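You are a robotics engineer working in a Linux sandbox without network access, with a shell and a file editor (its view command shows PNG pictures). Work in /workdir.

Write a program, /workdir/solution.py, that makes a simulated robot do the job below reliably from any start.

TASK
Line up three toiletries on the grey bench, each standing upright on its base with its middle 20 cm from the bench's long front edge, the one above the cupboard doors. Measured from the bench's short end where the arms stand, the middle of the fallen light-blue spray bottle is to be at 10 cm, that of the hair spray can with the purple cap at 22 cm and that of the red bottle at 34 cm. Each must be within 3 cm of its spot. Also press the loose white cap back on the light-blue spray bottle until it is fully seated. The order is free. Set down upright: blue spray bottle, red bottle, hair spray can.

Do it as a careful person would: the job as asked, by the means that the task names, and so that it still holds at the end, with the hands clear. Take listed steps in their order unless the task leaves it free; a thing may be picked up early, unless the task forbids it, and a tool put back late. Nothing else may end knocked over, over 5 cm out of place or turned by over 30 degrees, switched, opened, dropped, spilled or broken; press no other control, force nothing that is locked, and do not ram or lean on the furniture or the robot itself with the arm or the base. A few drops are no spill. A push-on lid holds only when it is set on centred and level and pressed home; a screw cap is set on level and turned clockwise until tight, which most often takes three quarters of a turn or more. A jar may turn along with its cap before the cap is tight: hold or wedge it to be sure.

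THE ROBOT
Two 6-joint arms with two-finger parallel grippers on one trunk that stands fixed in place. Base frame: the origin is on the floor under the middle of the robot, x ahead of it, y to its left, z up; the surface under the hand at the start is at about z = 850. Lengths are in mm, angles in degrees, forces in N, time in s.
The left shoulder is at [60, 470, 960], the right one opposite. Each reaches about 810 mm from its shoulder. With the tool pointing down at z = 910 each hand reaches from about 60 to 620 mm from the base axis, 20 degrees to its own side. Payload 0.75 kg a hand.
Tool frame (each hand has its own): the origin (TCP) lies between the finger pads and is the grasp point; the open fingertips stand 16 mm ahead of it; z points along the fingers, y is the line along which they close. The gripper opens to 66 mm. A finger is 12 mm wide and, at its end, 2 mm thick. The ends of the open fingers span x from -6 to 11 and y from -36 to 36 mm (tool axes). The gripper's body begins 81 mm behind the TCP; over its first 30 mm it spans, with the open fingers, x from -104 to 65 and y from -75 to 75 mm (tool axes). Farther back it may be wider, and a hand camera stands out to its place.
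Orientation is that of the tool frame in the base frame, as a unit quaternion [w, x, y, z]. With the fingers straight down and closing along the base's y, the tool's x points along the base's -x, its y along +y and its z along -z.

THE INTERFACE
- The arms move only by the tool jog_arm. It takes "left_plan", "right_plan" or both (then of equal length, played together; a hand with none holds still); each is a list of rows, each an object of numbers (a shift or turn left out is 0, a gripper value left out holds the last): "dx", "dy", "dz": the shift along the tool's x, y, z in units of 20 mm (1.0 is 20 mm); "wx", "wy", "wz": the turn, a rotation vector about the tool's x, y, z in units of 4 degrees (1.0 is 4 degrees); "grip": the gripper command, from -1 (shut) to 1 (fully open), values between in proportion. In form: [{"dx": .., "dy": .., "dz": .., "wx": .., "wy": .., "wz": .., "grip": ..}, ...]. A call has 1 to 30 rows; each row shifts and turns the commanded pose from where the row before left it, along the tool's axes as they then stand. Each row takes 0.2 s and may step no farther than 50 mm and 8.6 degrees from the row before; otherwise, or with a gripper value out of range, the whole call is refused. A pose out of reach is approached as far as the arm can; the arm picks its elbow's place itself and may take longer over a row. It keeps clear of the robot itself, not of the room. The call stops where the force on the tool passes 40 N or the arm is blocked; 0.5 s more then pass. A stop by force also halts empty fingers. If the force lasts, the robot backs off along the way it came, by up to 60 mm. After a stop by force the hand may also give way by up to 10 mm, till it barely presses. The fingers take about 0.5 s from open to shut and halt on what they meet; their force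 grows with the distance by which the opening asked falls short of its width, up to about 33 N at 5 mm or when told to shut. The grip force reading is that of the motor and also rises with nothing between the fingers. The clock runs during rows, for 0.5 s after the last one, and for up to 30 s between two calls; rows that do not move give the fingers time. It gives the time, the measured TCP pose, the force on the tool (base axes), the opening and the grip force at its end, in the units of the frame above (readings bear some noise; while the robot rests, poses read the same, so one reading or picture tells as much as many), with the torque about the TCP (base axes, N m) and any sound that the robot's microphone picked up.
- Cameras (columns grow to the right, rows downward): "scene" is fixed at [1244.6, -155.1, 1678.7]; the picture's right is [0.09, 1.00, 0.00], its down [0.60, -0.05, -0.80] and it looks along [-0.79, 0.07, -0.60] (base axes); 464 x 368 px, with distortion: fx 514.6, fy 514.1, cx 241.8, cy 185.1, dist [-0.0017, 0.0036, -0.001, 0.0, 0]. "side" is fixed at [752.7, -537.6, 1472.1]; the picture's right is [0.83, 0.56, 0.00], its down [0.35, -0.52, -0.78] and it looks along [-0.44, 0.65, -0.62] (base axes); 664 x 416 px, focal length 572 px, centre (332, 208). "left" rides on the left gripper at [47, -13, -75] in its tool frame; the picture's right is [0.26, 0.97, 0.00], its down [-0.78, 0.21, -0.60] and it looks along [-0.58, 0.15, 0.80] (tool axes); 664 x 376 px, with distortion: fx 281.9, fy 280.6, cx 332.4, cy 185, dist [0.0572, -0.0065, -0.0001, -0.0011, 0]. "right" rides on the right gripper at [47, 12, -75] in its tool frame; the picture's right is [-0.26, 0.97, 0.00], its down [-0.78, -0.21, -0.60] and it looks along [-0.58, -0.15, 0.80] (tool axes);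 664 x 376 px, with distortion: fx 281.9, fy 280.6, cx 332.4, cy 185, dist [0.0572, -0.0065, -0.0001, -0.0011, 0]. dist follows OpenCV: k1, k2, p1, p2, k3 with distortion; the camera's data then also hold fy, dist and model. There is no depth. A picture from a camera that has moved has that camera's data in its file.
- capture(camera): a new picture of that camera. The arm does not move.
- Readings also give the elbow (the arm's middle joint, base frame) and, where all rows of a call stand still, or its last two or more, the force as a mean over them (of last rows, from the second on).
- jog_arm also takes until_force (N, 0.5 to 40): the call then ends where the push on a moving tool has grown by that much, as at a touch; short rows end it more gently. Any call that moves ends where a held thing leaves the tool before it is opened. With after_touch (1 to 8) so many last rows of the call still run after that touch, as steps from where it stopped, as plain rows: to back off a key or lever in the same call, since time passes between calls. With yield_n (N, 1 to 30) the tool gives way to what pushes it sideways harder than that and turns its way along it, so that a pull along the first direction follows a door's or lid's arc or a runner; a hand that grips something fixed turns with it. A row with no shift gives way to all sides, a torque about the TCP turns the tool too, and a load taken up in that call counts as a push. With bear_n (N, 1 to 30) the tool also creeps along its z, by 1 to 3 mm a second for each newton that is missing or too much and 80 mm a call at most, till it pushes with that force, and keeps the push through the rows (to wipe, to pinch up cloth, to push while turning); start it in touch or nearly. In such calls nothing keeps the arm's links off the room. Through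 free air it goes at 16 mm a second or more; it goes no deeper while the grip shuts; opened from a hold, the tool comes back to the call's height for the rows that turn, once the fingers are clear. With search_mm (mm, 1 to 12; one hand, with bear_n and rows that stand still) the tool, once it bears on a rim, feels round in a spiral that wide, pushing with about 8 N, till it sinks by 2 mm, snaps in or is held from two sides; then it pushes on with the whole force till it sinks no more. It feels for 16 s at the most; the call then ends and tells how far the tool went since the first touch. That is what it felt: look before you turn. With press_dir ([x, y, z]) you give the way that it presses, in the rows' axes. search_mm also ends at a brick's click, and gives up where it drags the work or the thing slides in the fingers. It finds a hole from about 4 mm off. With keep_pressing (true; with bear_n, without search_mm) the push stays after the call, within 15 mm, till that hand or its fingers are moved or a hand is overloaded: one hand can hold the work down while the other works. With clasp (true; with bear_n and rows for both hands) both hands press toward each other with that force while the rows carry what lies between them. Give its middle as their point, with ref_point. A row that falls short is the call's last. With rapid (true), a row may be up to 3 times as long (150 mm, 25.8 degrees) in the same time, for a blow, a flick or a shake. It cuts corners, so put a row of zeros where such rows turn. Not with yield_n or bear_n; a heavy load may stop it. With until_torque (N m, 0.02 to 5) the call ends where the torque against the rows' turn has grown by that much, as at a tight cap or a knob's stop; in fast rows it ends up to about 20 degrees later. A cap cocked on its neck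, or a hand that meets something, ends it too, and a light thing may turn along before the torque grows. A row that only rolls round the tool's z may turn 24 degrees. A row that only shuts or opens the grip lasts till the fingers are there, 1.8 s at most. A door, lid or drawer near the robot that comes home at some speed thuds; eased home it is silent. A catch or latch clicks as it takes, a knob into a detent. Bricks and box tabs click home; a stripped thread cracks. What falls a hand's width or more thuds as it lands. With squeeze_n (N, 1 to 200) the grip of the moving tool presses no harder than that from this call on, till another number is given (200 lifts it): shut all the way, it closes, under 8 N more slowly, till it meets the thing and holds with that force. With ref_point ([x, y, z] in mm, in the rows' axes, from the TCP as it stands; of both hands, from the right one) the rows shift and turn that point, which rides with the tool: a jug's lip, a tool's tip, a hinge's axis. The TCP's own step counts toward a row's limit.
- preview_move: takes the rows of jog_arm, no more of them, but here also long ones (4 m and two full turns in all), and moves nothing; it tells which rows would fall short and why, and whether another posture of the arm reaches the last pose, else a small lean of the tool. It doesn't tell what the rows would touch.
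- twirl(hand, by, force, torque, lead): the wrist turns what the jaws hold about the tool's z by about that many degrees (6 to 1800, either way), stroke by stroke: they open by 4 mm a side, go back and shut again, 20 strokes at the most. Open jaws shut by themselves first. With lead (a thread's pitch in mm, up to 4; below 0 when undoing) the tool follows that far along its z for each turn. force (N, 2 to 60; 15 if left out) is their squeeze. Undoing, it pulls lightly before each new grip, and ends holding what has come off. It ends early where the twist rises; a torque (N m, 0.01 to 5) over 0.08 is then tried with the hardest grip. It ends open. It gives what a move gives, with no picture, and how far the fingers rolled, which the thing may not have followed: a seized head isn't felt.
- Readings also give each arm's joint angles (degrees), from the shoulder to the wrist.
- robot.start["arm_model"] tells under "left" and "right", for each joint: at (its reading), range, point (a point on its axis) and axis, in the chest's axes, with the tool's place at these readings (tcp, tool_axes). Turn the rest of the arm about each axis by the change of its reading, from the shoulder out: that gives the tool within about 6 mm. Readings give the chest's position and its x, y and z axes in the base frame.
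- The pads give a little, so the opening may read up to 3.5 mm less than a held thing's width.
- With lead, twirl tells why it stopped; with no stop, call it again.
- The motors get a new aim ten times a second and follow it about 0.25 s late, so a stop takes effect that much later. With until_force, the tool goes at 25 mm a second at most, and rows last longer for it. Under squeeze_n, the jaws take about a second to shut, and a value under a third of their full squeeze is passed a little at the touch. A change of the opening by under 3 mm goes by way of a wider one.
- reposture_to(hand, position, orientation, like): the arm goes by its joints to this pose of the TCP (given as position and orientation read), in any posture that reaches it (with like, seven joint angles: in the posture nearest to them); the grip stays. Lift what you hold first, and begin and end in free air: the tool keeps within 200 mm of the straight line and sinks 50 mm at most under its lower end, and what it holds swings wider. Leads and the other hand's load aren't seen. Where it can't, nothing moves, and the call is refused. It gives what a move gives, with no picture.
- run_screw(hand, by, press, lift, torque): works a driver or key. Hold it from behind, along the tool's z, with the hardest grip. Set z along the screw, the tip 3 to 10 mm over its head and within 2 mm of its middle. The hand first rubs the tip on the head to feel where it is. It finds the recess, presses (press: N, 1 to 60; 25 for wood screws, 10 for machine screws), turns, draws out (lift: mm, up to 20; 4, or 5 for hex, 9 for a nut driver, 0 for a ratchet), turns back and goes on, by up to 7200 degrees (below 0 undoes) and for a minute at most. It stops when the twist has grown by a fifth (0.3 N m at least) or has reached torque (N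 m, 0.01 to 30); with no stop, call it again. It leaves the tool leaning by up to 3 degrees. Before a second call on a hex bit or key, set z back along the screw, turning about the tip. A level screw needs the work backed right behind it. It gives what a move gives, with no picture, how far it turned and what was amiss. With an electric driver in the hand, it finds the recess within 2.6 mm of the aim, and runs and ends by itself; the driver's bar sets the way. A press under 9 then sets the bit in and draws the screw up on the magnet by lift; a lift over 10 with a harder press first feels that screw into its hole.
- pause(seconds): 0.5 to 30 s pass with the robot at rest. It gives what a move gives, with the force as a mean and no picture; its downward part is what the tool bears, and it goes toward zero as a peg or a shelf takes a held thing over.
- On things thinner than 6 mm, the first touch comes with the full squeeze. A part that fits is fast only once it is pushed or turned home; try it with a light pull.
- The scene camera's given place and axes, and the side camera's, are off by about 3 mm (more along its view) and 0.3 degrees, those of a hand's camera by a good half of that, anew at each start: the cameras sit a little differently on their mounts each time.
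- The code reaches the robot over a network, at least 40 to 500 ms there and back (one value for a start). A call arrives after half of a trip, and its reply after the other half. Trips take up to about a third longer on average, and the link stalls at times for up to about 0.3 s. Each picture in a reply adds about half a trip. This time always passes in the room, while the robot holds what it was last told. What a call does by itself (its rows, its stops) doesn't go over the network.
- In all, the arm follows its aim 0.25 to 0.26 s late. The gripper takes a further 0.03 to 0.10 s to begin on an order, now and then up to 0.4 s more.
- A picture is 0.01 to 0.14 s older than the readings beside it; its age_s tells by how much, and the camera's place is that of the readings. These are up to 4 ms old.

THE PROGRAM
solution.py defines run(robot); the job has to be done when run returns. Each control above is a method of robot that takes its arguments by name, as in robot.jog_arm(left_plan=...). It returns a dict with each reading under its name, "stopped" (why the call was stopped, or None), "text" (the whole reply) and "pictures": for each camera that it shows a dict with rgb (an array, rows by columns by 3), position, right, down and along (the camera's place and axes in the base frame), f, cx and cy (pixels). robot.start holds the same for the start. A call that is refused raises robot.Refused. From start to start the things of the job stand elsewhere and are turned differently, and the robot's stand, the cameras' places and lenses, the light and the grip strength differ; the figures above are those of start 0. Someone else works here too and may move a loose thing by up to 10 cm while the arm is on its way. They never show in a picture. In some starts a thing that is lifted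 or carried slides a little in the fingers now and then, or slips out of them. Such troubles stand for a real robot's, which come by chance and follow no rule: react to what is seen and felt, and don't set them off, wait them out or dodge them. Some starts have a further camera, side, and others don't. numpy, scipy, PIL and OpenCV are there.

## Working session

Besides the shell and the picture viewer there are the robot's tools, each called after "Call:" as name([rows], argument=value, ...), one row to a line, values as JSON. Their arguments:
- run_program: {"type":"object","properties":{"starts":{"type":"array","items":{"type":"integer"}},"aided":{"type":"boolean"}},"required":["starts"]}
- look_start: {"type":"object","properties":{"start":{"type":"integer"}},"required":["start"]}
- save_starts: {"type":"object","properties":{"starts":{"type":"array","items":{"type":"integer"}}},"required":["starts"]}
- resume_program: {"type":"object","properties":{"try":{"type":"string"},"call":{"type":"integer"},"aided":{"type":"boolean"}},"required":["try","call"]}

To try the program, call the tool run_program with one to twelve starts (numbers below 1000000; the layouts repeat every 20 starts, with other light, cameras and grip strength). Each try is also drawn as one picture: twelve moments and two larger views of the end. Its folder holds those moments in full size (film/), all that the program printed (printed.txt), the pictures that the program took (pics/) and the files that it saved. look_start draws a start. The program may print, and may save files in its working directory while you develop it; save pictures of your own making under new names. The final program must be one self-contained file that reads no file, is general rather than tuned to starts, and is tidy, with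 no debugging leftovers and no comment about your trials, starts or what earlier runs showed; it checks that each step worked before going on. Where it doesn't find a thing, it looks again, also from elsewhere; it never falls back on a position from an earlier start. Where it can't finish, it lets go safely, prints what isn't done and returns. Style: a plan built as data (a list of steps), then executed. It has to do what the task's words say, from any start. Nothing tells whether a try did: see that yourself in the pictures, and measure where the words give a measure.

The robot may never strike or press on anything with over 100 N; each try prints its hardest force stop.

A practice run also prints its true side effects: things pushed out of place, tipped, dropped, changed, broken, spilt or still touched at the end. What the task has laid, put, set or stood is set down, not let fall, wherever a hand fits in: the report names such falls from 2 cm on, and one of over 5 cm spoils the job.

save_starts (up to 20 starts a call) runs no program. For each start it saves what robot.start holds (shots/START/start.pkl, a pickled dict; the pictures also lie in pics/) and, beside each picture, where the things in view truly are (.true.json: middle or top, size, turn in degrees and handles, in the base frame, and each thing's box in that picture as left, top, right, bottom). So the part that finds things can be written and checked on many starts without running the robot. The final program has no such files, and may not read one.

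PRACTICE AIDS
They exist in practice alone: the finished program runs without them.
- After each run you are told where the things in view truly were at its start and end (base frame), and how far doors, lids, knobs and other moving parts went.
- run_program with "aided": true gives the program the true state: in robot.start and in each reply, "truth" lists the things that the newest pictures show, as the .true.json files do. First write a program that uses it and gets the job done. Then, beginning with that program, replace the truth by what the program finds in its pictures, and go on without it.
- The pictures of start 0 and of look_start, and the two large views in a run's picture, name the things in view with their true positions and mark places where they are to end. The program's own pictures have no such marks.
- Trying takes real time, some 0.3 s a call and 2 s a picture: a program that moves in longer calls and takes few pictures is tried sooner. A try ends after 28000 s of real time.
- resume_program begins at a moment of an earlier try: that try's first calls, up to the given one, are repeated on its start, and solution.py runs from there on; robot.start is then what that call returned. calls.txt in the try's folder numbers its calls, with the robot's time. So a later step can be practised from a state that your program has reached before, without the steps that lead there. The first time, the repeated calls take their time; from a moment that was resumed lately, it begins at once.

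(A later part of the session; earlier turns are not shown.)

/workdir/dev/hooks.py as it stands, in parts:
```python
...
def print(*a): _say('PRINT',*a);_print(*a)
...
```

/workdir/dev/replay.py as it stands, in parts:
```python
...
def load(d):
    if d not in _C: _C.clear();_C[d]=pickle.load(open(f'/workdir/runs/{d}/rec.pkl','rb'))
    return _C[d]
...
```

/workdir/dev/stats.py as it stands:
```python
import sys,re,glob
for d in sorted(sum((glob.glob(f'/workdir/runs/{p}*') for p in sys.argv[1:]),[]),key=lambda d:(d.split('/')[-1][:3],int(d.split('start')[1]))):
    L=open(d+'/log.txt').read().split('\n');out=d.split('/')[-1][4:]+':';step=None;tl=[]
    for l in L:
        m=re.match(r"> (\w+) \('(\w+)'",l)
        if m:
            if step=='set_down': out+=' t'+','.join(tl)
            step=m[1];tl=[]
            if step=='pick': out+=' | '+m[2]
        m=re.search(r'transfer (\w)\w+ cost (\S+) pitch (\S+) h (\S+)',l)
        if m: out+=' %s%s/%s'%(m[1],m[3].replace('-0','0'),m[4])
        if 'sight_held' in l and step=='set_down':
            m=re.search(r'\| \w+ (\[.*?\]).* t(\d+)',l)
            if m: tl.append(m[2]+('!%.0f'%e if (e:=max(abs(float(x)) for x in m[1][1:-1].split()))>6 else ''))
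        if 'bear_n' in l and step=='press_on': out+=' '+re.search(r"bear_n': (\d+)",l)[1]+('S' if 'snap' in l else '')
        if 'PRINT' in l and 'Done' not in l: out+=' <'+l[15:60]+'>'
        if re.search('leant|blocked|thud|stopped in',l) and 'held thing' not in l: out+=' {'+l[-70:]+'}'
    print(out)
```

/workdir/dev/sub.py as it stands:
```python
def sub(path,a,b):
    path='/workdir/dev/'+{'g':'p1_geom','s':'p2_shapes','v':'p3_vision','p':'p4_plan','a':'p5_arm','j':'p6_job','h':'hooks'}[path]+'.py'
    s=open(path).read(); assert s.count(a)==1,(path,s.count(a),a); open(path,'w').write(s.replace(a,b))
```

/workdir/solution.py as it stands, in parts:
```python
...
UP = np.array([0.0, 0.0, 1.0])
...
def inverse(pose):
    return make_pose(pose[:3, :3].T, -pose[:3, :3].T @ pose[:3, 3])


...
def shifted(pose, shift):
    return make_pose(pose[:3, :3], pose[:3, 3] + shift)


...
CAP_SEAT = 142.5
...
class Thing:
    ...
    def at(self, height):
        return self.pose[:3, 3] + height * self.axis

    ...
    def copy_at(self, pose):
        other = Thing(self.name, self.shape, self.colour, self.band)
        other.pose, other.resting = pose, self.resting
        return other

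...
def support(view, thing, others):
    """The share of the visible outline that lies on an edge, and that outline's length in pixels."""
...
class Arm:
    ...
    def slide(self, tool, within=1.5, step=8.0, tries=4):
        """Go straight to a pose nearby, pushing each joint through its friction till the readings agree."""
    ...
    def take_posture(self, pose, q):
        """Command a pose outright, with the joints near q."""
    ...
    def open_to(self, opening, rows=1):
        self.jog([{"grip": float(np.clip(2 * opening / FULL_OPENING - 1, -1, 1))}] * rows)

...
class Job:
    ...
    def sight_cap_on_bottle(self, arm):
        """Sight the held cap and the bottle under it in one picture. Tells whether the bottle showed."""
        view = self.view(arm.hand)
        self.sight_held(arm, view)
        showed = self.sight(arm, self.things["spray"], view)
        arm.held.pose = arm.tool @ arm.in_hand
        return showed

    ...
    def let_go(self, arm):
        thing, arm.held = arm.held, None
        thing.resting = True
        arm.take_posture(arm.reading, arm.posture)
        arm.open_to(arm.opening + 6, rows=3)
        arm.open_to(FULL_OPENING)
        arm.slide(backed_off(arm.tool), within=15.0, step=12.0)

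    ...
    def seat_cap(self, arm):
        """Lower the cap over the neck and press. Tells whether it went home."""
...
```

Call:
run_program(starts=[3,8,10,0,1,7], aided=true)

```text
start 3: the program ran to its end; ended at 329 s after 214 calls; force stops 0; side effects: none; picture: runs/009_start3/film.png
truly, at the start (base frame, mm): face mist bottle middle [421.0, -120.0, 872.0], turned 90.0 degrees; bench front top [1050.0, -48.0, 850.0], turned 90.0 degrees; hair oil bottle middle [566.0, -30.0, 932.0], turned -174.0 degrees; hair spray can middle [364.0, 44.0, 927.0], turned -121.0 degrees; lid middle [364.0, 44.0, 994.0], turned -121.0 degrees; spray bottle trigger middle [371.0, -453.0, 1075.0], turned to -0.0 degrees (shut 0.0, open 20.0); hair oil flip lid middle [566.0, -29.0, 1020.0], turned to -0.0 degrees (shut 0.0, open 150.0); spray cap middle [380.0, -200.0, 874.0], turned 90.0 degrees; bottle cap middle [362.0, -242.0, 865.0], turned 166.0 degrees; hair gel bottle middle [349.0, -294.0, 864.0], turned 166.0 degrees; spray bottle middle [335.0, -460.0, 985.0], turned -170.0 degrees; face mist spray button middle [514.0, -120.0, 872.0], slid to -0.0 (shut 0.0, open 5.0); toothbrush mug middle [395.0, -605.0, 1170.0], turned -170.0 degrees; rinsing beaker middle [500.0, -490.0, 900.0], turned 90.0 degrees
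truly, at the end (base frame, mm): face mist bottle middle [372.0, -119.0, 931.0], turned 93.0 degrees; hair oil bottle middle [617.0, -120.0, 932.0], turned -179.0 degrees; hair spray can middle [493.0, -121.0, 927.0], turned -95.0 degrees; spray cap middle [372.0, -119.0, 1017.0], turned 137.0 degrees; spray bottle trigger middle [371.0, -453.0, 1075.0], turned to -0.0 degrees (shut 0.0, open 20.0); lid middle [493.0, -121.0, 994.0], turned -95.0 degrees; bottle cap middle [362.0, -242.0, 865.0], turned 166.0 degrees; hair gel bottle middle [349.0, -294.0, 864.0], turned 166.0 degrees; spray bottle middle [335.0, -460.0, 985.0], turned -170.0 degrees; hair oil flip lid middle [617.0, -120.0, 1020.0], turned to -0.0 degrees (shut 0.0, open 150.0); toothbrush mug middle [395.0, -605.0, 1170.0], turned -170.0 degrees; rinsing beaker middle [500.0, -490.0, 900.0], turned 90.0 degrees; lid middle [640.0, -480.0, 1051.0], turned -175.0 degrees; hand cream bottle middle [627.0, -332.0, 864.0], turned -122.0 degrees
truly, parts that move: spray bottle trigger turns from 0 (shut) to 20 (open) degrees: -0 at the start, -0 to -0 on the way, -0 at the end; hair oil flip lid turns from 0 (shut) to 150 (open) degrees: -0 at the start, -0 to -0 on the way, -0 at the end; face mist spray button slides from 0 (shut) to 5 (open) mm: -0 at the start, -0 to -0 on the way, -0 at the end
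Setback: the red bottle has slid in the fingers
Setback: the hair spray can has slid in the fingers
Done.

start 8: the program ran to its end; ended at 447 s after 230 calls; force stops 0; side effects: none; picture: runs/009_start8/film.png
truly, at the start (base frame, mm): face mist bottle middle [421.0, -70.0, 872.0], turned 90.0 degrees; bench front top [1050.0, 2.0, 850.0], turned 90.0 degrees; hair oil bottle middle [602.0, 50.0, 932.0], turned 53.0 degrees; hair spray can middle [376.0, 0.0, 927.0], turned 72.0 degrees; lid middle [376.0, 0.0, 994.0], turned 72.0 degrees; spray bottle trigger middle [371.0, -404.0, 1075.0], turned to -0.0 degrees (shut 0.0, open 20.0); spray cap middle [380.0, -150.0, 874.0], turned 90.0 degrees; bottle cap middle [362.0, -192.0, 865.0], turned 166.0 degrees; hair gel bottle middle [349.0, -244.0, 864.0], turned 166.0 degrees; spray bottle middle [335.0, -410.0, 985.0], turned -170.0 degrees; face mist spray button middle [514.0, -70.0, 872.0], slid to -0.0 (shut 0.0, open 5.0); rinsing beaker middle [500.0, -440.0, 900.0], turned 90.0 degrees; hair oil flip lid middle [602.0, 50.0, 1020.0], turned to -0.0 degrees (shut 0.0, open 150.0); hand cream bottle middle [627.0, -282.0, 864.0], turned -122.0 degrees; lid middle [640.0, -430.0, 1051.0], turned -175.0 degrees; toothbrush mug middle [395.0, -555.0, 1170.0], turned -170.0 degrees
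truly, at the end (base frame, mm): face mist bottle middle [374.0, -72.0, 931.0], turned -103.0 degrees; hair oil bottle middle [610.0, -64.0, 932.0], turned 4.0 degrees; hair spray can middle [491.0, -74.0, 927.0], turned 135.0 degrees; spray bottle trigger middle [371.0, -404.0, 1075.0], turned to -0.0 degrees (shut 0.0, open 20.0); spray cap middle [374.0, -72.0, 1017.0], turned 174.0 degrees; spray bottle middle [335.0, -410.0, 985.0], turned -170.0 degrees; lid middle [491.0, -74.0, 994.0], turned 135.0 degrees; hair gel bottle middle [349.0, -244.0, 864.0], turned 166.0 degrees; bottle cap middle [362.0, -192.0, 865.0], turned 166.0 degrees; toothbrush middle [417.0, -543.0, 1218.0], turned 34.0 degrees; toothbrush mug middle [395.0, -555.0, 1170.0], turned -170.0 degrees; toothbrush middle [374.0, -569.0, 1218.0], turned -146.0 degrees; hair oil flip lid middle [610.0, -64.0, 1020.0], turned to -0.0 degrees (shut 0.0, open 150.0); rinsing beaker middle [500.0, -440.0, 900.0], turned 90.0 degrees; lid middle [640.0, -430.0, 1051.0], turned -175.0 degrees; sponge middle [350.0, -550.0, 866.0]
truly, parts that move: spray bottle trigger turns from 0 (shut) to 20 (open) degrees: -0 at the start, -0 to -0 on the way, -0 at the end; face mist spray button slides from 0 (shut) to 5 (open) mm: -0 at the start, -0 to -0 on the way, -0 at the end; hair oil flip lid turns from 0 (shut) to 150 (open) degrees: -0 at the start, -0 to -0 on the way, -0 at the end; right bench cupboard door turns from 0 (shut) to 108 (open) degrees: 0 at the start, 0 to 0 on the way, 0 at the end
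Setback: the blue spray bottle isn't in the fingers
Done.

start 10: the program ran to its end; ended at 285 s after 205 calls; force stops 0; side effects: none; picture: runs/009_start10/film.png
truly, at the start (base frame, mm): face mist bottle middle [421.0, -120.0, 872.0], turned 90.0 degrees; bench front top [1050.0, -48.0, 850.0], turned 90.0 degrees; hair oil bottle middle [528.0, 26.0, 932.0], turned -142.0 degrees; hair spray can middle [395.0, 49.0, 927.0], turned 57.0 degrees; lid middle [395.0, 49.0, 994.0], turned 57.0 degrees; spray cap middle [380.0, -200.0, 874.0], turned 90.0 degrees; bottle cap middle [362.0, -242.0, 865.0], turned 166.0 degrees; hair gel bottle middle [349.0, -294.0, 864.0], turned 166.0 degrees; spray bottle trigger middle [371.0, -454.0, 1075.0], turned to -0.0 degrees (shut 0.0, open 20.0); hair oil flip lid middle [528.0, 26.0, 1020.0], turned to -0.0 degrees (shut 0.0, open 150.0); spray bottle middle [335.0, -460.0, 985.0], turned -170.0 degrees; face mist spray button middle [514.0, -120.0, 872.0], slid to -0.0 (shut 0.0, open 5.0); rinsing beaker middle [500.0, -490.0, 900.0], turned 90.0 degrees; hand cream bottle middle [627.0, -332.0, 864.0], turned -122.0 degrees; lid middle [640.0, -480.0, 1051.0], turned -175.0 degrees; toothbrush mug middle [395.0, -605.0, 1170.0], turned -170.0 degrees
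truly, at the end (base frame, mm): face mist bottle middle [374.0, -119.0, 931.0], turned 127.0 degrees; hair oil bottle middle [613.0, -118.0, 932.0], turned 177.0 degrees; hair spray can middle [492.0, -120.0, 927.0], turned 66.0 degrees; spray cap middle [374.0, -119.0, 1017.0], turned 163.0 degrees; spray bottle trigger middle [371.0, -454.0, 1075.0], turned to -0.0 degrees (shut 0.0, open 20.0); lid middle [492.0, -120.0, 994.0], turned 66.0 degrees; bottle cap middle [362.0, -242.0, 865.0], turned 166.0 degrees; hair gel bottle middle [349.0, -294.0, 864.0], turned 166.0 degrees; spray bottle middle [335.0, -460.0, 985.0], turned -170.0 degrees; hair oil flip lid middle [613.0, -118.0, 1020.0], turned to -0.0 degrees (shut 0.0, open 150.0); toothbrush middle [417.0, -593.0, 1218.0], turned 34.0 degrees; toothbrush mug middle [395.0, -605.0, 1170.0], turned -170.0 degrees; toothbrush middle [374.0, -619.0, 1218.0], turned -146.0 degrees; rinsing beaker middle [500.0, -490.0, 900.0], turned 90.0 degrees; lid middle [640.0, -480.0, 1051.0], turned -175.0 degrees; hand cream bottle middle [627.0, -332.0, 864.0], turned -122.0 degrees
truly, parts that move: spray bottle trigger turns from 0 (shut) to 20 (open) degrees: -0 at the start, -0 to -0 on the way, -0 at the end; hair oil flip lid turns from 0 (shut) to 150 (open) degrees: -0 at the start, -0 to -0 on the way, -0 at the end; face mist spray button slides from 0 (shut) to 5 (open) mm: -0 at the start, -0 to -0 on the way, -0 at the end
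Setback: the red bottle has slid in the fingers
Done.

start 0: the program ran to its end; ended at 283 s after 168 calls; force stops 0; side effects: none; picture: runs/009_start0/film.png
truly, at the start (base frame, mm): face mist bottle middle [421.0, -120.0, 872.0], turned 90.0 degrees; bench front top [1050.0, -48.0, 850.0], turned 90.0 degrees; hair oil bottle middle [464.0, 33.0, 932.0], turned -176.0 degrees; hair spray can middle [303.0, -13.0, 927.0], turned 37.0 degrees; lid middle [303.0, -13.0, 994.0], turned 37.0 degrees; spray cap middle [380.0, -200.0, 874.0], turned 90.0 degrees; hair oil flip lid middle [464.0, 33.0, 1020.0], turned to -0.0 degrees (shut 0.0, open 150.0); bottle cap middle [362.0, -242.0, 865.0], turned 166.0 degrees; hair gel bottle middle [349.0, -294.0, 864.0], turned 166.0 degrees; spray bottle trigger middle [371.0, -454.0, 1075.0], turned to -0.0 degrees (shut 0.0, open 20.0); face mist spray button middle [514.0, -120.0, 872.0], slid to -0.0 (shut 0.0, open 5.0); spray bottle middle [335.0, -460.0, 985.0], turned -170.0 degrees; hand cream bottle middle [627.0, -332.0, 864.0], turned -122.0 degrees; rinsing beaker middle [500.0, -490.0, 900.0], turned 90.0 degrees; lid middle [640.0, -480.0, 1051.0], turned -175.0 degrees; bottle cap middle [675.0, -362.0, 865.0], turned -122.0 degrees
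truly, at the end (base frame, mm): face mist bottle middle [370.0, -120.0, 931.0], turned 128.0 degrees; hair oil bottle middle [615.0, -122.0, 932.0], turned -174.0 degrees; hair spray can middle [495.0, -121.0, 927.0], turned 57.0 degrees; spray cap middle [370.0, -120.0, 1017.0], turned 158.0 degrees; spray bottle trigger middle [371.0, -454.0, 1075.0], turned to -0.0 degrees (shut 0.0, open 20.0); lid middle [495.0, -121.0, 994.0], turned 57.0 degrees; bottle cap middle [362.0, -242.0, 865.0], turned 166.0 degrees; hair gel bottle middle [349.0, -294.0, 864.0], turned 166.0 degrees; spray bottle middle [335.0, -460.0, 985.0], turned -170.0 degrees; hair oil flip lid middle [615.0, -121.0, 1020.0], turned to -0.0 degrees (shut 0.0, open 150.0); rinsing beaker middle [500.0, -490.0, 900.0], turned 90.0 degrees; lid middle [640.0, -480.0, 1051.0], turned -175.0 degrees; hand cream bottle middle [627.0, -332.0, 864.0], turned -122.0 degrees
truly, parts that move: hair oil flip lid turns from 0 (shut) to 150 (open) degrees: -0 at the start, -0 to -0 on the way, -0 at the end; spray bottle trigger turns from 0 (shut) to 20 (open) degrees: -0 at the start, -0 to -0 on the way, -0 at the end; face mist spray button slides from 0 (shut) to 5 (open) mm: -0 at the start, -0 to -0 on the way, -0 at the end; right bench cupboard door turns from 0 (shut) to 108 (open) degrees: 0 at the start, 0 to 0 on the way, 0 at the end
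Done.

start 1: the program ran to its end; ended at 307 s after 171 calls; force stops 0; side effects: none; picture: runs/009_start1/film.png
truly, at the start (base frame, mm): face mist bottle middle [421.0, -120.0, 872.0], turned 90.0 degrees; bench front top [1050.0, -48.0, 850.0], turned 90.0 degrees; hair oil bottle middle [525.0, 28.0, 932.0], turned 96.0 degrees; hair spray can middle [338.0, -32.0, 927.0], turned 53.0 degrees; lid middle [338.0, -32.0, 994.0], turned 53.0 degrees; spray bottle trigger middle [371.0, -454.0, 1075.0], turned to -0.0 degrees (shut 0.0, open 20.0); spray bottle middle [335.0, -460.0, 985.0], turned -170.0 degrees; hair gel bottle middle [349.0, -294.0, 864.0], turned 166.0 degrees; bottle cap middle [362.0, -242.0, 865.0], turned 166.0 degrees; spray cap middle [380.0, -200.0, 874.0], turned 90.0 degrees; hair oil flip lid middle [525.0, 28.0, 1020.0], turned to -0.0 degrees (shut 0.0, open 150.0); rinsing beaker middle [500.0, -490.0, 900.0], turned 90.0 degrees; lid middle [640.0, -480.0, 1051.0], turned -175.0 degrees; toothbrush mug middle [395.0, -605.0, 1170.0], turned -170.0 degrees; toothbrush middle [417.0, -593.0, 1218.0], turned 34.0 degrees; face mist spray button middle [514.0, -120.0, 872.0], slid to -0.0 (shut 0.0, open 5.0)
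truly, at the end (base frame, mm): face mist bottle middle [372.0, -121.0, 931.0], turned 124.0 degrees; hair oil bottle middle [611.0, -118.0, 932.0], turned 0.0 degrees; hair spray can middle [493.0, -123.0, 927.0], turned 71.0 degrees; spray cap middle [372.0, -121.0, 1017.0], turned 130.0 degrees; spray bottle trigger middle [371.0, -454.0, 1075.0], turned to -0.0 degrees (shut 0.0, open 20.0); lid middle [493.0, -123.0, 994.0], turned 71.0 degrees; bottle cap middle [362.0, -242.0, 865.0], turned 166.0 degrees; hair gel bottle middle [349.0, -294.0, 864.0], turned 166.0 degrees; spray bottle middle [335.0, -460.0, 985.0], turned -170.0 degrees; hair oil flip lid middle [611.0, -118.0, 1020.0], turned to -0.0 degrees (shut 0.0, open 150.0); toothbrush middle [417.0, -593.0, 1218.0], turned 34.0 degrees; toothbrush mug middle [395.0, -605.0, 1170.0], turned -170.0 degrees; toothbrush middle [374.0, -619.0, 1218.0], turned -146.0 degrees; rinsing beaker middle [500.0, -490.0, 900.0], turned 90.0 degrees; lid middle [640.0, -480.0, 1051.0], turned -175.0 degrees; hand cream bottle middle [627.0, -332.0, 864.0], turned -122.0 degrees
truly, parts that move: spray bottle trigger turns from 0 (shut) to 20 (open) degrees: -0 at the start, -0 to -0 on the way, -0 at the end; hair oil flip lid turns from 0 (shut) to 150 (open) degrees: -0 at the start, -0 to -0 on the way, -0 at the end; face mist spray button slides from 0 (shut) to 5 (open) mm: -0 at the start, -0 to -0 on the way, -0 at the end; right bench cupboard door turns from 0 (shut) to 108 (open) degrees: 0 at the start, 0 to 0 on the way, 0 at the end
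Done.

start 7: the program ran to its end; ended at 242 s after 175 calls; force stops 0; side effects: none; picture: runs/009_start7/film.png
truly, at the start (base frame, mm): face mist bottle middle [421.0, -120.0, 872.0], turned 90.0 degrees; bench front top [1050.0, -48.0, 850.0], turned 90.0 degrees; hair oil bottle middle [606.0, 20.0, 932.0], turned 28.0 degrees; hair spray can middle [367.0, 47.0, 927.0], turned -58.0 degrees; lid middle [367.0, 47.0, 994.0], turned -58.0 degrees; spray cap middle [380.0, -200.0, 874.0], turned 90.0 degrees; bottle cap middle [362.0, -242.0, 865.0], turned 166.0 degrees; hair gel bottle middle [349.0, -294.0, 864.0], turned 166.0 degrees; spray bottle trigger middle [371.0, -454.0, 1075.0], turned to -0.0 degrees (shut 0.0, open 20.0); spray bottle middle [335.0, -460.0, 985.0], turned -170.0 degrees; face mist spray button middle [514.0, -120.0, 872.0], slid to -0.0 (shut 0.0, open 5.0); rinsing beaker middle [500.0, -490.0, 900.0], turned 90.0 degrees; hair oil flip lid middle [606.0, 20.0, 1020.0], turned to -0.0 degrees (shut 0.0, open 150.0); hand cream bottle middle [627.0, -332.0, 864.0], turned -122.0 degrees; lid middle [640.0, -480.0, 1051.0], turned -175.0 degrees; toothbrush mug middle [395.0, -605.0, 1170.0], turned -170.0 degrees
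truly, at the end (base frame, mm): face mist bottle middle [372.0, -117.0, 931.0], turned 93.0 degrees; hair oil bottle middle [615.0, -115.0, 932.0], turned -1.0 degrees; hair spray can middle [492.0, -123.0, 927.0], turned -46.0 degrees; spray cap middle [372.0, -117.0, 1017.0], turned 130.0 degrees; spray bottle trigger middle [371.0, -454.0, 1075.0], turned to -0.0 degrees (shut 0.0, open 20.0); lid middle [492.0, -123.0, 994.0], turned -46.0 degrees; bottle cap middle [362.0, -242.0, 865.0], turned 166.0 degrees; hair gel bottle middle [349.0, -294.0, 864.0], turned 166.0 degrees; spray bottle middle [335.0, -460.0, 985.0], turned -170.0 degrees; hair oil flip lid middle [615.0, -115.0, 1020.0], turned to -0.0 degrees (shut 0.0, open 150.0); toothbrush middle [417.0, -593.0, 1218.0], turned 34.0 degrees; toothbrush mug middle [395.0, -605.0, 1170.0], turned -170.0 degrees; toothbrush middle [374.0, -619.0, 1218.0], turned -146.0 degrees; rinsing beaker middle [500.0, -490.0, 900.0], turned 90.0 degrees; lid middle [640.0, -480.0, 1051.0], turned -175.0 degrees; hand cream bottle middle [627.0, -332.0, 864.0], turned -122.0 degrees
truly, parts that move: spray bottle trigger turns from 0 (shut) to 20 (open) degrees: -0 at the start, -0 to -0 on the way, -0 at the end; face mist spray button slides from 0 (shut) to 5 (open) mm: -0 at the start, -0 to -0 on the way, -0 at the end; hair oil flip lid turns from 0 (shut) to 150 (open) degrees: -0 at the start, -0 to -0 on the way, -0 at the end
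Setback: the hair spray can has slid in the fingers
Done.
```

```bash
cd /workdir; python dev/stats.py 009; ls runs | grep 008; cat dev/p1_geom.py | sed -n 1,226p
```

```text
start0: | red r50/125 t2 | cap r72/33 t2 | spray r0/94 t1 | cap r72/33 4 12S 3 | can l5/86 t0
start1: | red r35/96 t0 | cap r72/33 t2 | spray r0/94 t2 | cap r72/33 4 12S 3 | can l5/86 t3,1
start3: | red r35/110 <the red bottle has slid in the fingers> | red r35/110 t2 | spray r0/94 t1 | can l5/86 <the hair spray can has slid in the fingers> | can l5/86 t2 | cap r56/33 4 12S 3
start7: | red r22/110 t2 | spray r0/94 t1 | can l5/86 <the hair spray can has slid in the fingers> | can l5/86 t1 | cap r56/33 4 12S 3
start8: | can l35/86 t1 | red r22/110 t2 | spray r0/94 <the blue spray bottle isn't in the fingers> t | cap r64/33 t2 | can l35/86 t2 | spray l0/94 t1 | cap r56/33 4S 3
start10: | red r35/96 <the red bottle has slid in the fingers> | red r35/96 t2 | cap r72/33 t2 | spray r0/94 t1 | cap r72/33 4 12S 3 | can l5/86 t0
"""Line up three toiletries on the bench and press the cap back on the spray bottle.

Things are found by fitting outline models to the pictures. Grasps and paths are chosen
against a collision model, and every grasp is aimed with the hand's own camera.
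Lengths are in mm, angles in degrees, poses are 4 x 4 matrices in the base frame.
"""
import math
from collections import namedtuple

import cv2
import numpy as np
from scipy.sparse.csgraph import dijkstra
from scipy.spatial import ConvexHull
from scipy.spatial.transform import Rotation

BENCH_Z = 850.0
UP = np.array([0.0, 0.0, 1.0])


# ---------------------------------------------------------------- geometry

def unit(v):
    return v / np.maximum(np.linalg.norm(v, axis=-1, keepdims=True), 1e-9)


def wrap(angle):
    return (angle + 180.0) % 360.0 - 180.0


def ramp(x, zero, one):
    return np.clip((x - zero) / (one - zero), 0.0, 1.0)


def rotation(vector):
    return Rotation.from_rotvec(np.radians(vector)).as_matrix()


def rotation_vector(matrix):
    return np.degrees(Rotation.from_matrix(matrix).as_rotvec())


def about_y(angle):
    c, s = math.cos(math.radians(angle)), math.sin(math.radians(angle))
    return np.array([[c, 0.0, s], [0.0, 1.0, 0.0], [-s, 0.0, c]])


def about_z(angle):
    c, s = math.cos(math.radians(angle)), math.sin(math.radians(angle))
    return np.array([[c, -s, 0.0], [s, c, 0.0], [0.0, 0.0, 1.0]])


def turn_between(a, b):
    """The shortest rotation that takes the unit vector a to the unit vector b."""
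    axis = np.cross(a, b)
    return rotation(unit(axis) * math.degrees(math.atan2(np.linalg.norm(axis), a @ b)))


def angle_between(a, b):
    return math.degrees(math.acos(np.clip(a @ b, -1.0, 1.0)))


def heading(v):
    return math.degrees(math.atan2(v[1], v[0]))


def make_pose(matrix, position):
    pose = np.eye(4)
    pose[:3, :3], pose[:3, 3] = matrix, position
    return pose


def inverse(pose):
    return make_pose(pose[:3, :3].T, -pose[:3, :3].T @ pose[:3, 3])


def apply(pose, points):
    return np.asarray(points, float) @ pose[:3, :3].T + pose[:3, 3]


def shifted(pose, shift):
    return make_pose(pose[:3, :3], pose[:3, 3] + shift)


def turned(pose, matrix, pivot):
    return make_pose(matrix @ pose[:3, :3], pivot + matrix @ (pose[:3, 3] - pivot))


def difference(a, b):
    """The turn and the shift (base axes) that lead from pose b to pose a."""
    return np.r_[rotation_vector(a[:3, :3] @ b[:3, :3].T), a[:3, 3] - b[:3, 3]]


def displaced(pose, change):
    return make_pose(rotation(change[:3]) @ pose[:3, :3], pose[:3, 3] + change[3:])


def gap(a, b):
    """Distance and angle from one pose to another."""
    cosine = (np.sum(a[:3, :3] * b[:3, :3]) - 1.0) / 2.0
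    return np.linalg.norm(a[:3, 3] - b[:3, 3]), math.degrees(math.acos(np.clip(cosine, -1.0, 1.0)))


def straight_line(a, b, step_mm, step_deg):
    """Poses from a (left out) to b."""
    distance, angle = gap(a, b)
    count = max(1, math.ceil(max(distance / step_mm, angle / step_deg)))
    turn = rotation_vector(a[:3, :3].T @ b[:3, :3])
    return [make_pose(a[:3, :3] @ rotation(t * turn), (1 - t) * a[:3, 3] + t * b[:3, 3])
            for t in np.arange(1, count + 1) / count]


def aim(yaw, pitch):
    """Tool axes: fingers toward yaw, pitched down by pitch, closing level, camera underneath."""
    return about_z(yaw) @ about_y(90.0 + pitch)


# ---------------------------------------------------------------- the robot's body

class Hull:
    """A convex part, kept as its planes and as points along its edges."""

    def __init__(self, near, far, spacing=18.0):
        """near and far are rectangles (x0, x1, y0, y1, z)."""
        rings = [np.array([(x0, y0, z), (x1, y0, z), (x1, y1, z), (x0, y1, z)], float)
                 for x0, x1, y0, y1, z in (near, far)]
        self.planes = ConvexHull(np.vstack(rings)).equations
        edges = list(zip(*rings)) + [(r[i], r[i - 1]) for r in rings for i in range(4)]
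        points = [np.linspace(a, b, 2 + int(np.linalg.norm(a - b) / spacing)) for a, b in edges]
        self.points = np.unique(np.vstack(points).round(2), axis=0)

    def hides(self, eye, points, margin):
        """Which of the rays from the eye to the points (own axes) pass through the part."""
        start = self.planes[:, :3] @ eye + self.planes[:, 3] - margin
        slope = (points - eye) @ self.planes[:, :3].T
        with np.errstate(divide="ignore", invalid="ignore"):
            crossing = -start / slope
        enter = np.where(slope < 0, crossing, 0.0).max(axis=1)
        leave = np.where(slope >= 0, crossing, 1.0).min(axis=1)
        return (np.maximum(enter, 0.0) < np.minimum(leave, 1.0))


def box(x0, x1, y0, y1, z0, z1, spacing=18.0):
    return Hull((x0, x1, y0, y1, z0), (x0, x1, y0, y1, z1), spacing)


FULL_OPENING = 66.0
FINGER = [Hull((-6, 7, 0, 2, 16), (-23, 34, 0, 25, -52), 12.0), box(-23, 30, 0, 25, -81, -52)]
HAND = [box(-24, 24, -78, 78, -107, -81), box(-32, 24, -24, 24, -150, -107),
        box(-105, -32, -23, 23, -143, -99), box(-42, 30, -34, 34, -228, -150)]
HAND_CAMERA = box(24, 65, -22, 22, -94, -72)
FOREARM = box(-26, 26, -34, 34, -20, 300, 30.0)
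UPPER_ARM = box(-25, 70, -34, 34, 60, 325, 40.0)
LINK_POINTS = np.vstack([part.points for part in HAND + [HAND_CAMERA]])
FINGER_POINTS = np.vstack([part.points for part in FINGER])


class Kinematics:
    """Closed-form model of one six-joint arm with a spherical wrist."""

    ELBOW = np.array([60.0, 0.0, 300.0])
    FOREARM = 300.0
    TOOL = 200.0
    MOVING = [0, 1, 3, 4, 5, 6]
    LEAN_BACK = 14.0

    def __init__(self, model, chest):
        self.shoulder = np.array(chest) + model["point"][1]
        self.sign = math.copysign(1.0, model["axis"][0][2])
        self.limits = np.array(model["range"], float)[self.MOVING]
        self.limits[1, 0] = -self.LEAN_BACK  # a wall may stand close behind the elbow

    def frames(self, q):
        """Poses of the upper arm, the forearm and the tool."""
        upper = about_z(self.sign * q[0]) @ about_y(q[1])
        fore = upper @ about_y(q[2]) @ about_z(self.sign * q[3])
        tool = fore @ about_y(q[4]) @ about_z(self.sign * q[5])
        elbow = self.shoulder + upper @ self.ELBOW
        tcp = elbow + self.FOREARM * fore[:, 2] + self.TOOL * tool[:, 2]
        return make_pose(upper, self.shoulder), make_pose(fore, elbow), make_pose(tool, tcp)

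    def tool(self, q):
        return self.frames(q)[2]

    def jacobian(self, q):
        tool = self.tool(q)
        return np.column_stack([difference(self.tool(q + 0.1 * joint), tool) / 0.1 for joint in np.eye(6)])

    def spare_reach(self, pose):
        wrist = pose[:3, 3] - self.TOOL * pose[:3, 2] - self.shoulder
        return np.linalg.norm(self.ELBOW) + self.FOREARM - np.linalg.norm(wrist)

    def postures(self, pose, margin=3.0):
        """The joint angles that give this tool pose: none, one or two sets."""
        wrist = pose[:3, 3] - self.TOOL * pose[:3, 2] - self.shoulder
        a, b, d = np.linalg.norm(self.ELBOW), self.FOREARM, np.linalg.norm(wrist)
        if not 100.0 < d < a + b - 0.5:
            return []
        offset = math.degrees(math.atan2(self.ELBOW[0], self.ELBOW[2]))
        waist = heading(wrist)
        lean = angle_between(wrist / d, UP) - math.degrees(math.acos((a * a + d * d - b * b) / (2 * a * d)))
        bend = 180.0 - math.degrees(math.acos((a * a + b * b - d * d) / (2 * a * b)))
        m = (about_z(waist) @ about_y(lean + bend)).T @ pose[:3, :3]
        roll, pitch, spin = heading(m[:, 2]), angle_between(m[:, 2], UP), heading((-m[2, 0], m[2, 1]))
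        found = [np.array([self.sign * waist, lean - offset, bend + offset, wrap(self.sign * roll + flip),
                           -pitch if flip else pitch, wrap(self.sign * spin + flip)]) for flip in (0, 180)]
        return [q for q in found
                if np.all(q > self.limits[:, 0] + margin) and np.all(q < self.limits[:, 1] - margin)]

    def nearest_posture(self, pose, q, margin=3.0):
        return min(self.postures(pose, margin), key=lambda other: np.abs(other - q).sum(), default=None)

    def parts(self, q, tool, opening):
        """(pose, hull) of each convex part; the hand camera is left out."""
        upper, fore, _ = self.frames(q)
        sides = [tool @ make_pose(np.diag([1.0, s, 1.0]), (0.0, s * opening / 2, 0.0)) for s in (1, -1)]
        return ([(upper, UPPER_ARM), (fore, FOREARM)] + [(tool, part) for part in HAND]
                + [(side, part) for side in sides for part in FINGER])

    def points(self, q, opening):
        """Points on the arm's surface: those of the links, and those of the fingers."""
        upper, fore, tool = self.frames(q)
        finger = FINGER_POINTS + (0.0, opening / 2, 0.0)
        links = [apply(upper, UPPER_ARM.points), apply(fore, FOREARM.points), apply(tool, LINK_POINTS)]
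        return np.vstack(links), apply(tool, np.vstack([finger, finger * (1, -1, 1)]))
```

```bash
cd /workdir && cat dev/replay.py dev/sub.py && python - <<'E'
import pickle,glob,collections
C=collections.Counter()
for d in sorted(glob.glob('runs/00[679]*')):
    R=pickle.load(open(d+'/rec.pkl','rb'))
    for name,kw,r in R['log']:
        if r.get('heard'): C[(name,kw.get('bear_n'),str(r['heard']))]+=1
        if name=='capture': keys=list(r.keys())
print(C);print(keys)
E
grep -A60 '^> press_on' runs/009_start3/log.txt | cut -c1-260 | head -40
```

```text
import sys,pickle,copy,numpy as np,cv2
sys.path.insert(0,'/workdir/dev')
import lib
from lib import *
np.set_printoptions(precision=1,suppress=True,linewidth=200)
TN={'spray':('face mist bottle','face mist spray button',81.0),'can':('hair spray can','lid',77.0),'red':('hair oil bottle','hair oil flip lid',81.5),'cap':('spray cap',None,24.5)}
_C={}
def load(d):
    if d not in _C: _C.clear();_C[d]=pickle.load(open(f'/workdir/runs/{d}/rec.pkl','rb'))
    return _C[d]
class Fake:
    Refused=RuntimeError
    def __init__(s,R,n): s.R=R;s.n=n;s.start=R['start'];s.drop=()
    def capture(s,camera):
        L=s.R['log'];lo=s.n;hi=s.n
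        while lo>0 and L[lo-1][0]=='capture': lo-=1
        while hi<len(L) and L[hi][0]=='capture': hi+=1
        for i in list(range(s.n,hi))+list(range(s.n-1,lo-1,-1)):
            if L[i][1]['camera']==camera:
                p=dict(L[i][2]['pictures'][camera]);p['rgb']=cv2.imdecode(p['rgb'],-1);return {'pictures':{camera:p}}
        raise KeyError(camera)
def truth_at(R,n):
    out={}
    for name,kw,r in [(None,None,R['start'])]+R['log'][:n]:
        T=r.get('truth') or []
        if isinstance(T,dict): T=T.get('things',[])
        if name not in(None,'capture'): continue
        for k,(a,b,h) in TN.items():
            A=[t for t in T if t['name']==a]
            if not A: continue
            c=np.array(A[0]['centre'],float);B=[np.array(t['centre'],float) for t in T if t['name']==b and np.linalg.norm(np.array(t['centre'])-c)<110]
            out[k]=dict(c=c,axis=unit(B[0]-c) if B else None,yaw=A[0]['yaw'],tilt=A[0]['tilt'],h=h)
    return out
def restore(d,snap):
    R=load(d);s=copy.deepcopy(snap);job=Job(Fake(R,s['n']))
    for k in list(job.things):
        if k not in s['things']: del job.things[k];continue
        t=job.things[k];t.pose,t.resting,c=s['things'][k]
        if c: t.shape=CAPPED
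    for h,a in job.arms.items():
        vars(a).update(s['arms'][h]);a.held=job.things.get(s['held'][h])
    job.camera_poses=s['cams']
    return job,[job.arms.get(x) or job.things.get(x) for x in s['args']]
def snap(d,name,n):
    return restore(d,next(s for s in load(d)['snaps'] if s['name']==name and s['n']==n))
def overlay(view,things,scale=1.0,hidden=()):
    im=cv2.resize((view.rgb[...,::-1]*255).astype(np.uint8),None,fx=scale,fy=scale,interpolation=cv2.INTER_CUBIC)
    for t in things:
        if t.pose is None: continue
        o=visible_outline(view,t,[x for x in (*things,*hidden) if x is not t and x.pose is not None])
        if len(o.points)<6: continue
        off,tr=find_edges(view,o,3.0)
        for p,w in zip(o.pixels,tr): cv2.circle(im,tuple(((p+.5)*scale).astype(int)),1,(0,255,0) if w>.2 else (255,0,255),-1)
    return im
def sheet(ims,cols,path='/tmp/m.png'):
    h=max(i.shape[0] for i in ims);w=max(i.shape[1] for i in ims)
    ims=[cv2.copyMakeBorder(i,0,h-i.shape[0],0,w-i.shape[1],0) for i in ims];ims+=[ims[0]*0]*(-len(ims)%cols)
    cv2.imwrite(path,np.vstack([np.hstack(ims[i:i+cols]) for i in range(0,len(ims),cols)]))
def sub(path,a,b):
    path='/workdir/dev/'+{'g':'p1_geom','s':'p2_shapes','v':'p3_vision','p':'p4_plan','a':'p5_arm','j':'p6_job','h':'hooks'}[path]+'.py'
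    s=open(path).read(); assert s.count(a)==1,(path,s.count(a),a); open(path,'w').write(s.replace(a,b))
Counter({('jog_arm', 11.0, 'snap'): 17, ('jog_arm', 12.0, 'snap'): 5, ('jog_arm', 20.0, 'snap'): 1, ('jog_arm', 4.0, 'snap'): 1})
['stopped', 'text', 'taken', 'truth', 'pictures']
> press_on ('cap', None, None) call 185
    travel 186 +1 miss [-0.7 0.3 -0. 0.1 -1.1 -7. ] 0.2s q [36. 17. 71. 31. 90. -89.]
  check_undisturbed 186 
  sight_held 189 | cap [0.8 2.2 -0.7] ax[-1. 0. 57.]/None t1 err [1.7 2.6 -4.2 1.4 -0. 6. ] inhand [19.1 -2.3 24.3] ax [-32.5 0.5 -47.2]
  sight 189 | spray [1.7 -1.4 -0.3] err [2.7 2.9 -4. 2. -4.6 6. ] inhand [19.1 -2.3 24.3] ax [-32.5 0.5 -47.2]
  sight_cap_on_bottle 188 | spray [1.7 -1.4 -0.3] | cap [1.4 -2.3 -0.6] ax[-1. -1. 57.]/None t1 err [2.7 2.9 -4. 2. -4.6 6. ] inhand [19.1 -2.3 24.3] ax [-32.5 0.5 -47.2]
    slide 190 +1 miss [-0.4 0.1 -0. 1.1 -0.4 -2.7]
  sight_held 191 | cap [1.8 -2.9 0. ] ax[0. 0. 57.]/None t1 err [2.7 2.9 -4. 2.1 -4.7 6.1] inhand [19.1 -2.3 24.2] ax [-32.4 0.5 -47.2]
  sight 191 | spray [1.6 -1.4 -0.3] err [2.6 2.9 -4. 2.1 -4.7 6.1] inhand [19.1 -2.3 24.2] ax [-32.4 0.5 -47.2]
  sight_cap_on_bottle 190 | spray [1.6 -1.4 -0.3] | cap [1.8 -2.9 0. ] ax[0. 0. 57.]/None t1 err [2.6 2.9 -4. 2.1 -4.7 6.1] inhand [19.1 -2.3 24.2] ax [-32.4 0.5 -47.2]
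    slide 192 +3 miss [0.3 -0.2 0. 0.8 -0.4 1. ]
  sight_held 195 | cap [1.4 -1.8 -0.7] ax[-0. -0. 57.]/None t0 err [2.6 2.9 -4.2 2.3 -4.6 6. ] inhand [19.3 -2.1 24.5] ax [-32.4 0.4 -47.3]
  sight 195 | spray [1.6 -1. -0.4] err [2.7 2.9 -4.2 2.3 -4.6 6.4] inhand [19.3 -2.1 24.5] ax [-32.4 0.4 -47.3]
  sight_cap_on_bottle 194 | spray [1.6 -1. -0.4] | cap [1.4 -1.8 -0.4] ax[-0. -0. 57.]/None t0 err [2.7 2.9 -4.2 2.3 -4.6 6.4] inhand [19.3 -2.1 24.5] ax [-32.4 0.4 -47.3]
    slide 196 +4 miss [0.1 -0.2 0.2 0.3 -1.2 1.7]
  sight_held 200 | cap [1.8 -2.3 0.8] ax[-0. -0. 57.]/None t1 err [2.7 2.9 -4.2 2.3 -4.6 6.3] inhand [19.1 -2.1 24.1] ax [-32.5 0.7 -47.2]
  sight 200 | spray [1.6 -1.1 -0.3] err [2.7 2.9 -4.2 2.3 -4.6 6.1] inhand [19.1 -2.1 24.1] ax [-32.5 0.7 -47.2]
  sight_cap_on_bottle 199 | spray [1.6 -1.1 -0.3] | cap [1.8 -2.3 0.6] ax[-0. -0. 57.]/None t1 err [2.7 2.9 -4.2 2.3 -4.6 6.1] inhand [19.1 -2.1 24.1] ax [-32.5 0.7 -47.2]
  call 201 jog {'bear_n': 4.0} pos [370.1 -116.9 1018.5] F [14. 9.1 7.6] open 31.0 25.0 
  sight_held 202 | cap [2. -2. 0.2] ax[-1. -1. 57.]/None t1 err [2.7 2.9 -4.4 2.8 -4.6 6.1] inhand [19.1 -2.5 24.4] ax [-32.4 0.5 -47.3]
  sight 202 | spray [2.3 -3. -0.3] err [2.6 2.7 -4.4 2.6 -4.3 5.8] inhand [19.1 -2.5 24.4] ax [-32.4 0.5 -47.3]
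  sight_cap_on_bottle 201 | spray [2.3 -3. -0.3] | cap [1.7 -1.7 -0.1] ax[-2. -1. 57.]/None t1 err [2.6 2.7 -4.4 2.6 -4.3 5.8] inhand [19.1 -2.5 24.4] ax [-32.4 0.5 -47.3]
  call 203 jog {'bear_n': 12.0} pos [369.7 -114.5 1017.3] F [11.9 8.4 20.3] open 31.0 25.5 heard: snap
  sight_held 204 | cap [1.5 -1.6 0. ] ax[-1. -1. 57.]/None t1 err [2.6 2.8 -4.4 2.8 -4.5 5.9] inhand [19.2 -1.6 24. ] ax [-32.8 -0.9 -47. ]
  sight 204 | spray [2.1 -3. -0.3] TILT1 err [2.5 2.6 -4.3 2.5 -4.8 5.7] inhand [19.2 -1.6 24. ] ax [-32.8 -0.9 -47. ]
  sight_cap_on_bottle 203 | spray [2.1 -3. -0.3] TILT1 | cap [1.2 -1.9 -0.1] ax[-2. -1. 57.]/None t1 err [2.5 2.6 -4.3 2.5 -4.8 5.7] inhand [19.2 -1.6 24. ] ax [-32.8 -0.9 -47. ]
  call 205 jog {'bear_n': 3.0} pos [368.7 -115.5 1016.7] F [-0.7 -0.5 8.8] open 31.0 26.0 
  call 206 rep {} pos [368.6 -115.4 1016.7] F [-1.1 -0.8 6.3] open 31.0 26.1 
    slide 209 +1 miss [-0.4 0.9 0.8 -1.4 -0.5 -7.9]
> check_cap ('cap', None, None) call 209
    travel 210 +1 miss [-0.7 0.5 -0.1 0.9 -0.3 -5.2] 0.2s q [46. -3. 76. -2. 103. -16.]
  find_things 214 | red [1.9 -2.1 0. ] yaw-1 | can [2.2 -2.3 0.6] | spray [2.1 -2.9 -0.2] 
    errs {'right': array([3.5, 1.2, -3. , -7.1, -2. , 1.7]), 'left': array([2.6, -3.5, 0.9, 2.5, -5.4, 2.7])} bench (array([272.7, 74.5]), 0.2)
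PRINT Done.
```

Call:
save_starts(starts=[100,101,102,103,104,105,106,107,108,109,110,111,112,113,114,115,116,117,118,119])

```text
shots/100: start.pkl, pics/000_scene.true.json, pics/000_right.true.json, pics/000_left.true.json, pics/000_side.true.json
shots/101: start.pkl, pics/000_scene.true.json, pics/000_right.true.json, pics/000_left.true.json, pics/000_side.true.json
start 102: the simulator could not run this start; take another
shots/103: start.pkl, pics/000_scene.true.json, pics/000_right.true.json, pics/000_left.true.json, pics/000_side.true.json
shots/104: start.pkl, pics/000_scene.true.json, pics/000_right.true.json, pics/000_left.true.json, pics/000_side.true.json
shots/105: start.pkl, pics/000_scene.true.json, pics/000_right.true.json, pics/000_left.true.json, pics/000_side.true.json
shots/106: start.pkl, pics/000_scene.true.json, pics/000_right.true.json, pics/000_left.true.json, pics/000_side.true.json
shots/107: start.pkl, pics/000_scene.true.json, pics/000_right.true.json, pics/000_left.true.json, pics/000_side.true.json
shots/108: start.pkl, pics/000_scene.true.json, pics/000_right.true.json, pics/000_left.true.json, pics/000_side.true.json
shots/109: start.pkl, pics/000_scene.true.json, pics/000_right.true.json, pics/000_left.true.json, pics/000_side.true.json
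shots/110: start.pkl, pics/000_scene.true.json, pics/000_right.true.json, pics/000_left.true.json, pics/000_side.true.json
shots/111: start.pkl, pics/000_scene.true.json, pics/000_right.true.json, pics/000_left.true.json, pics/000_side.true.json
shots/112: start.pkl, pics/000_scene.true.json, pics/000_right.true.json, pics/000_left.true.json, pics/000_side.true.json
shots/113: start.pkl, pics/000_scene.true.json, pics/000_right.true.json, pics/000_left.true.json, pics/000_side.true.json
shots/114: start.pkl, pics/000_scene.true.json, pics/000_right.true.json, pics/000_left.true.json, pics/000_side.true.json
shots/115: start.pkl, pics/000_scene.true.json, pics/000_right.true.json, pics/000_left.true.json, pics/000_side.true.json
shots/116: start.pkl, pics/000_scene.true.json, pics/000_right.true.json, pics/000_left.true.json, pics/000_side.true.json
shots/117: start.pkl, pics/000_scene.true.json, pics/000_right.true.json, pics/000_left.true.json, pics/000_side.true.json
shots/118: start.pkl, pics/000_scene.true.json, pics/000_right.true.json, pics/000_left.true.json, pics/000_side.true.json
shots/119: start.pkl, pics/000_scene.true.json, pics/000_right.true.json, pics/000_left.true.json, pics/000_side.true.json
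```

```bash
cd /workdir/dev && python - <<'E'
from sub import sub
sub('j','''        for force in (4.0, 12.0, 20.0):
            snapped = "snap" in str(arm.press(force, rows=12).get("heard"))
            self.sight_cap_on_bottle(arm)
            if snapped or cap.at(0.0)[2] > bottle.at(CAP_SEAT)[2] + 15.0:
                break
        arm.press(3.0, rows=8)
        return snapped
''','''        for force in (4.0, 12.0, 20.0, 27.0):
            snapped = "snap" in str(arm.press(force, rows=12).get("heard"))
            self.sight_cap_on_bottle(arm)
            if snapped or cap.at(0.0)[2] > bottle.at(CAP_SEAT)[2] + 15.0:
                break
        return snapped

    def bottle_comes_along(self, arm):
        """Lift the cap a little. Tells whether the bottle hangs from it."""
        bottle = self.things["spray"]
        arm.ease_off()
        from_hand = inverse(arm.tool) @ bottle.pose
        arm.slide(shifted(arm.tool, 15.0 * UP), within=5.0)
        view = self.view(arm.hand)
        hanging, standing = (support(view, bottle.copy_at(pose), [arm.held])[0]
                             for pose in (arm.tool @ from_hand, bottle.pose))
        return hanging > max(standing, 0.3)
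''')
sub('j','''            if self.seat_cap(arm):
                self.let_go(arm)
''','''            if self.seat_cap(arm) or self.bottle_comes_along(arm):
                arm.press(3.0, rows=10)
                self.let_go(arm)
''')
sub('j','''            arm.take_posture(arm.reading, arm.posture)
            arm.slide(shifted(arm.tool, (bottle''','''            arm.slide(shifted(arm.tool, (bottle''')
sub('j','''        arm.take_posture(arm.reading, arm.posture)
        arm.open_to(arm.opening + 6''','''        arm.ease_off()
        arm.open_to(arm.opening + 6''')
sub('a','''                self.take_posture(self.reading, self.posture)
        raise''','''                self.ease_off()
        raise''')
sub('a','''    def press(self, force, rows):''','''    def ease_off(self):
        """Command the pose that the hand has now, so that it presses on nothing."""
        self.take_posture(self.reading, self.posture)

    def press(self, force, rows):''')
# slid: once per thing
sub('j','''        if arm.grip_height > grasp[2, 3] + 14.0:
            raise''','''        if arm.grip_height > grasp[2, 3] + 14.0 and self.regrasps[thing.name] < 2:
            self.regrasps[thing.name] += 1
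            raise''')
sub('j','''        self.arm, self.transfer, self.picked_from = None, None, None
''','''        self.arm, self.transfer, self.picked_from = None, None, None
        self.regrasps = Counter()
''')
sub('g','from collections import namedtuple','from collections import Counter, namedtuple')
sub('h','''        s.r=robot;s.start=robot.start;''','''        s.r=robot;s.start=dict(robot.start)
        if 'noside' in _OPT: s.start['pictures']={k:v for k,v in robot.start['pictures'].items() if k!='side'}
        ''')
sub('h','''            s.log.append((name,kw,r))''','''            if 'deaf' in _OPT: r=dict(r,heard=None)
            s.log.append((name,kw,r))''')
sub('h','''_pk.dump(dict(start=robot.start,''','''_pk.dump(dict(start=rec.start,''')
sub('h',"n.startswith(('sight','locate',","n.startswith(('sight','bottle_c','locate',")
E
cat > build.sh <<'E'
cd /workdir
cat dev/p[0-9]_*.py > dev/lib.py
if [ "$1" = dev ]; then (cat dev/lib.py; echo "_OPT='$2'.split(',')"; cat dev/hooks.py $3) > solution.py; fi
if [ "$1" = final ]; then cp dev/lib.py solution.py; fi
E
cd .. && bash dev/build.sh dev noside && python -c "import solution"; grep -n "s.Refused" dev/hooks.py
```

```text
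11:        s.Refused=robot.Refused;s.log=[];s.truth={};s.n=0;s.take(robot.start);s.snaps=[]
```

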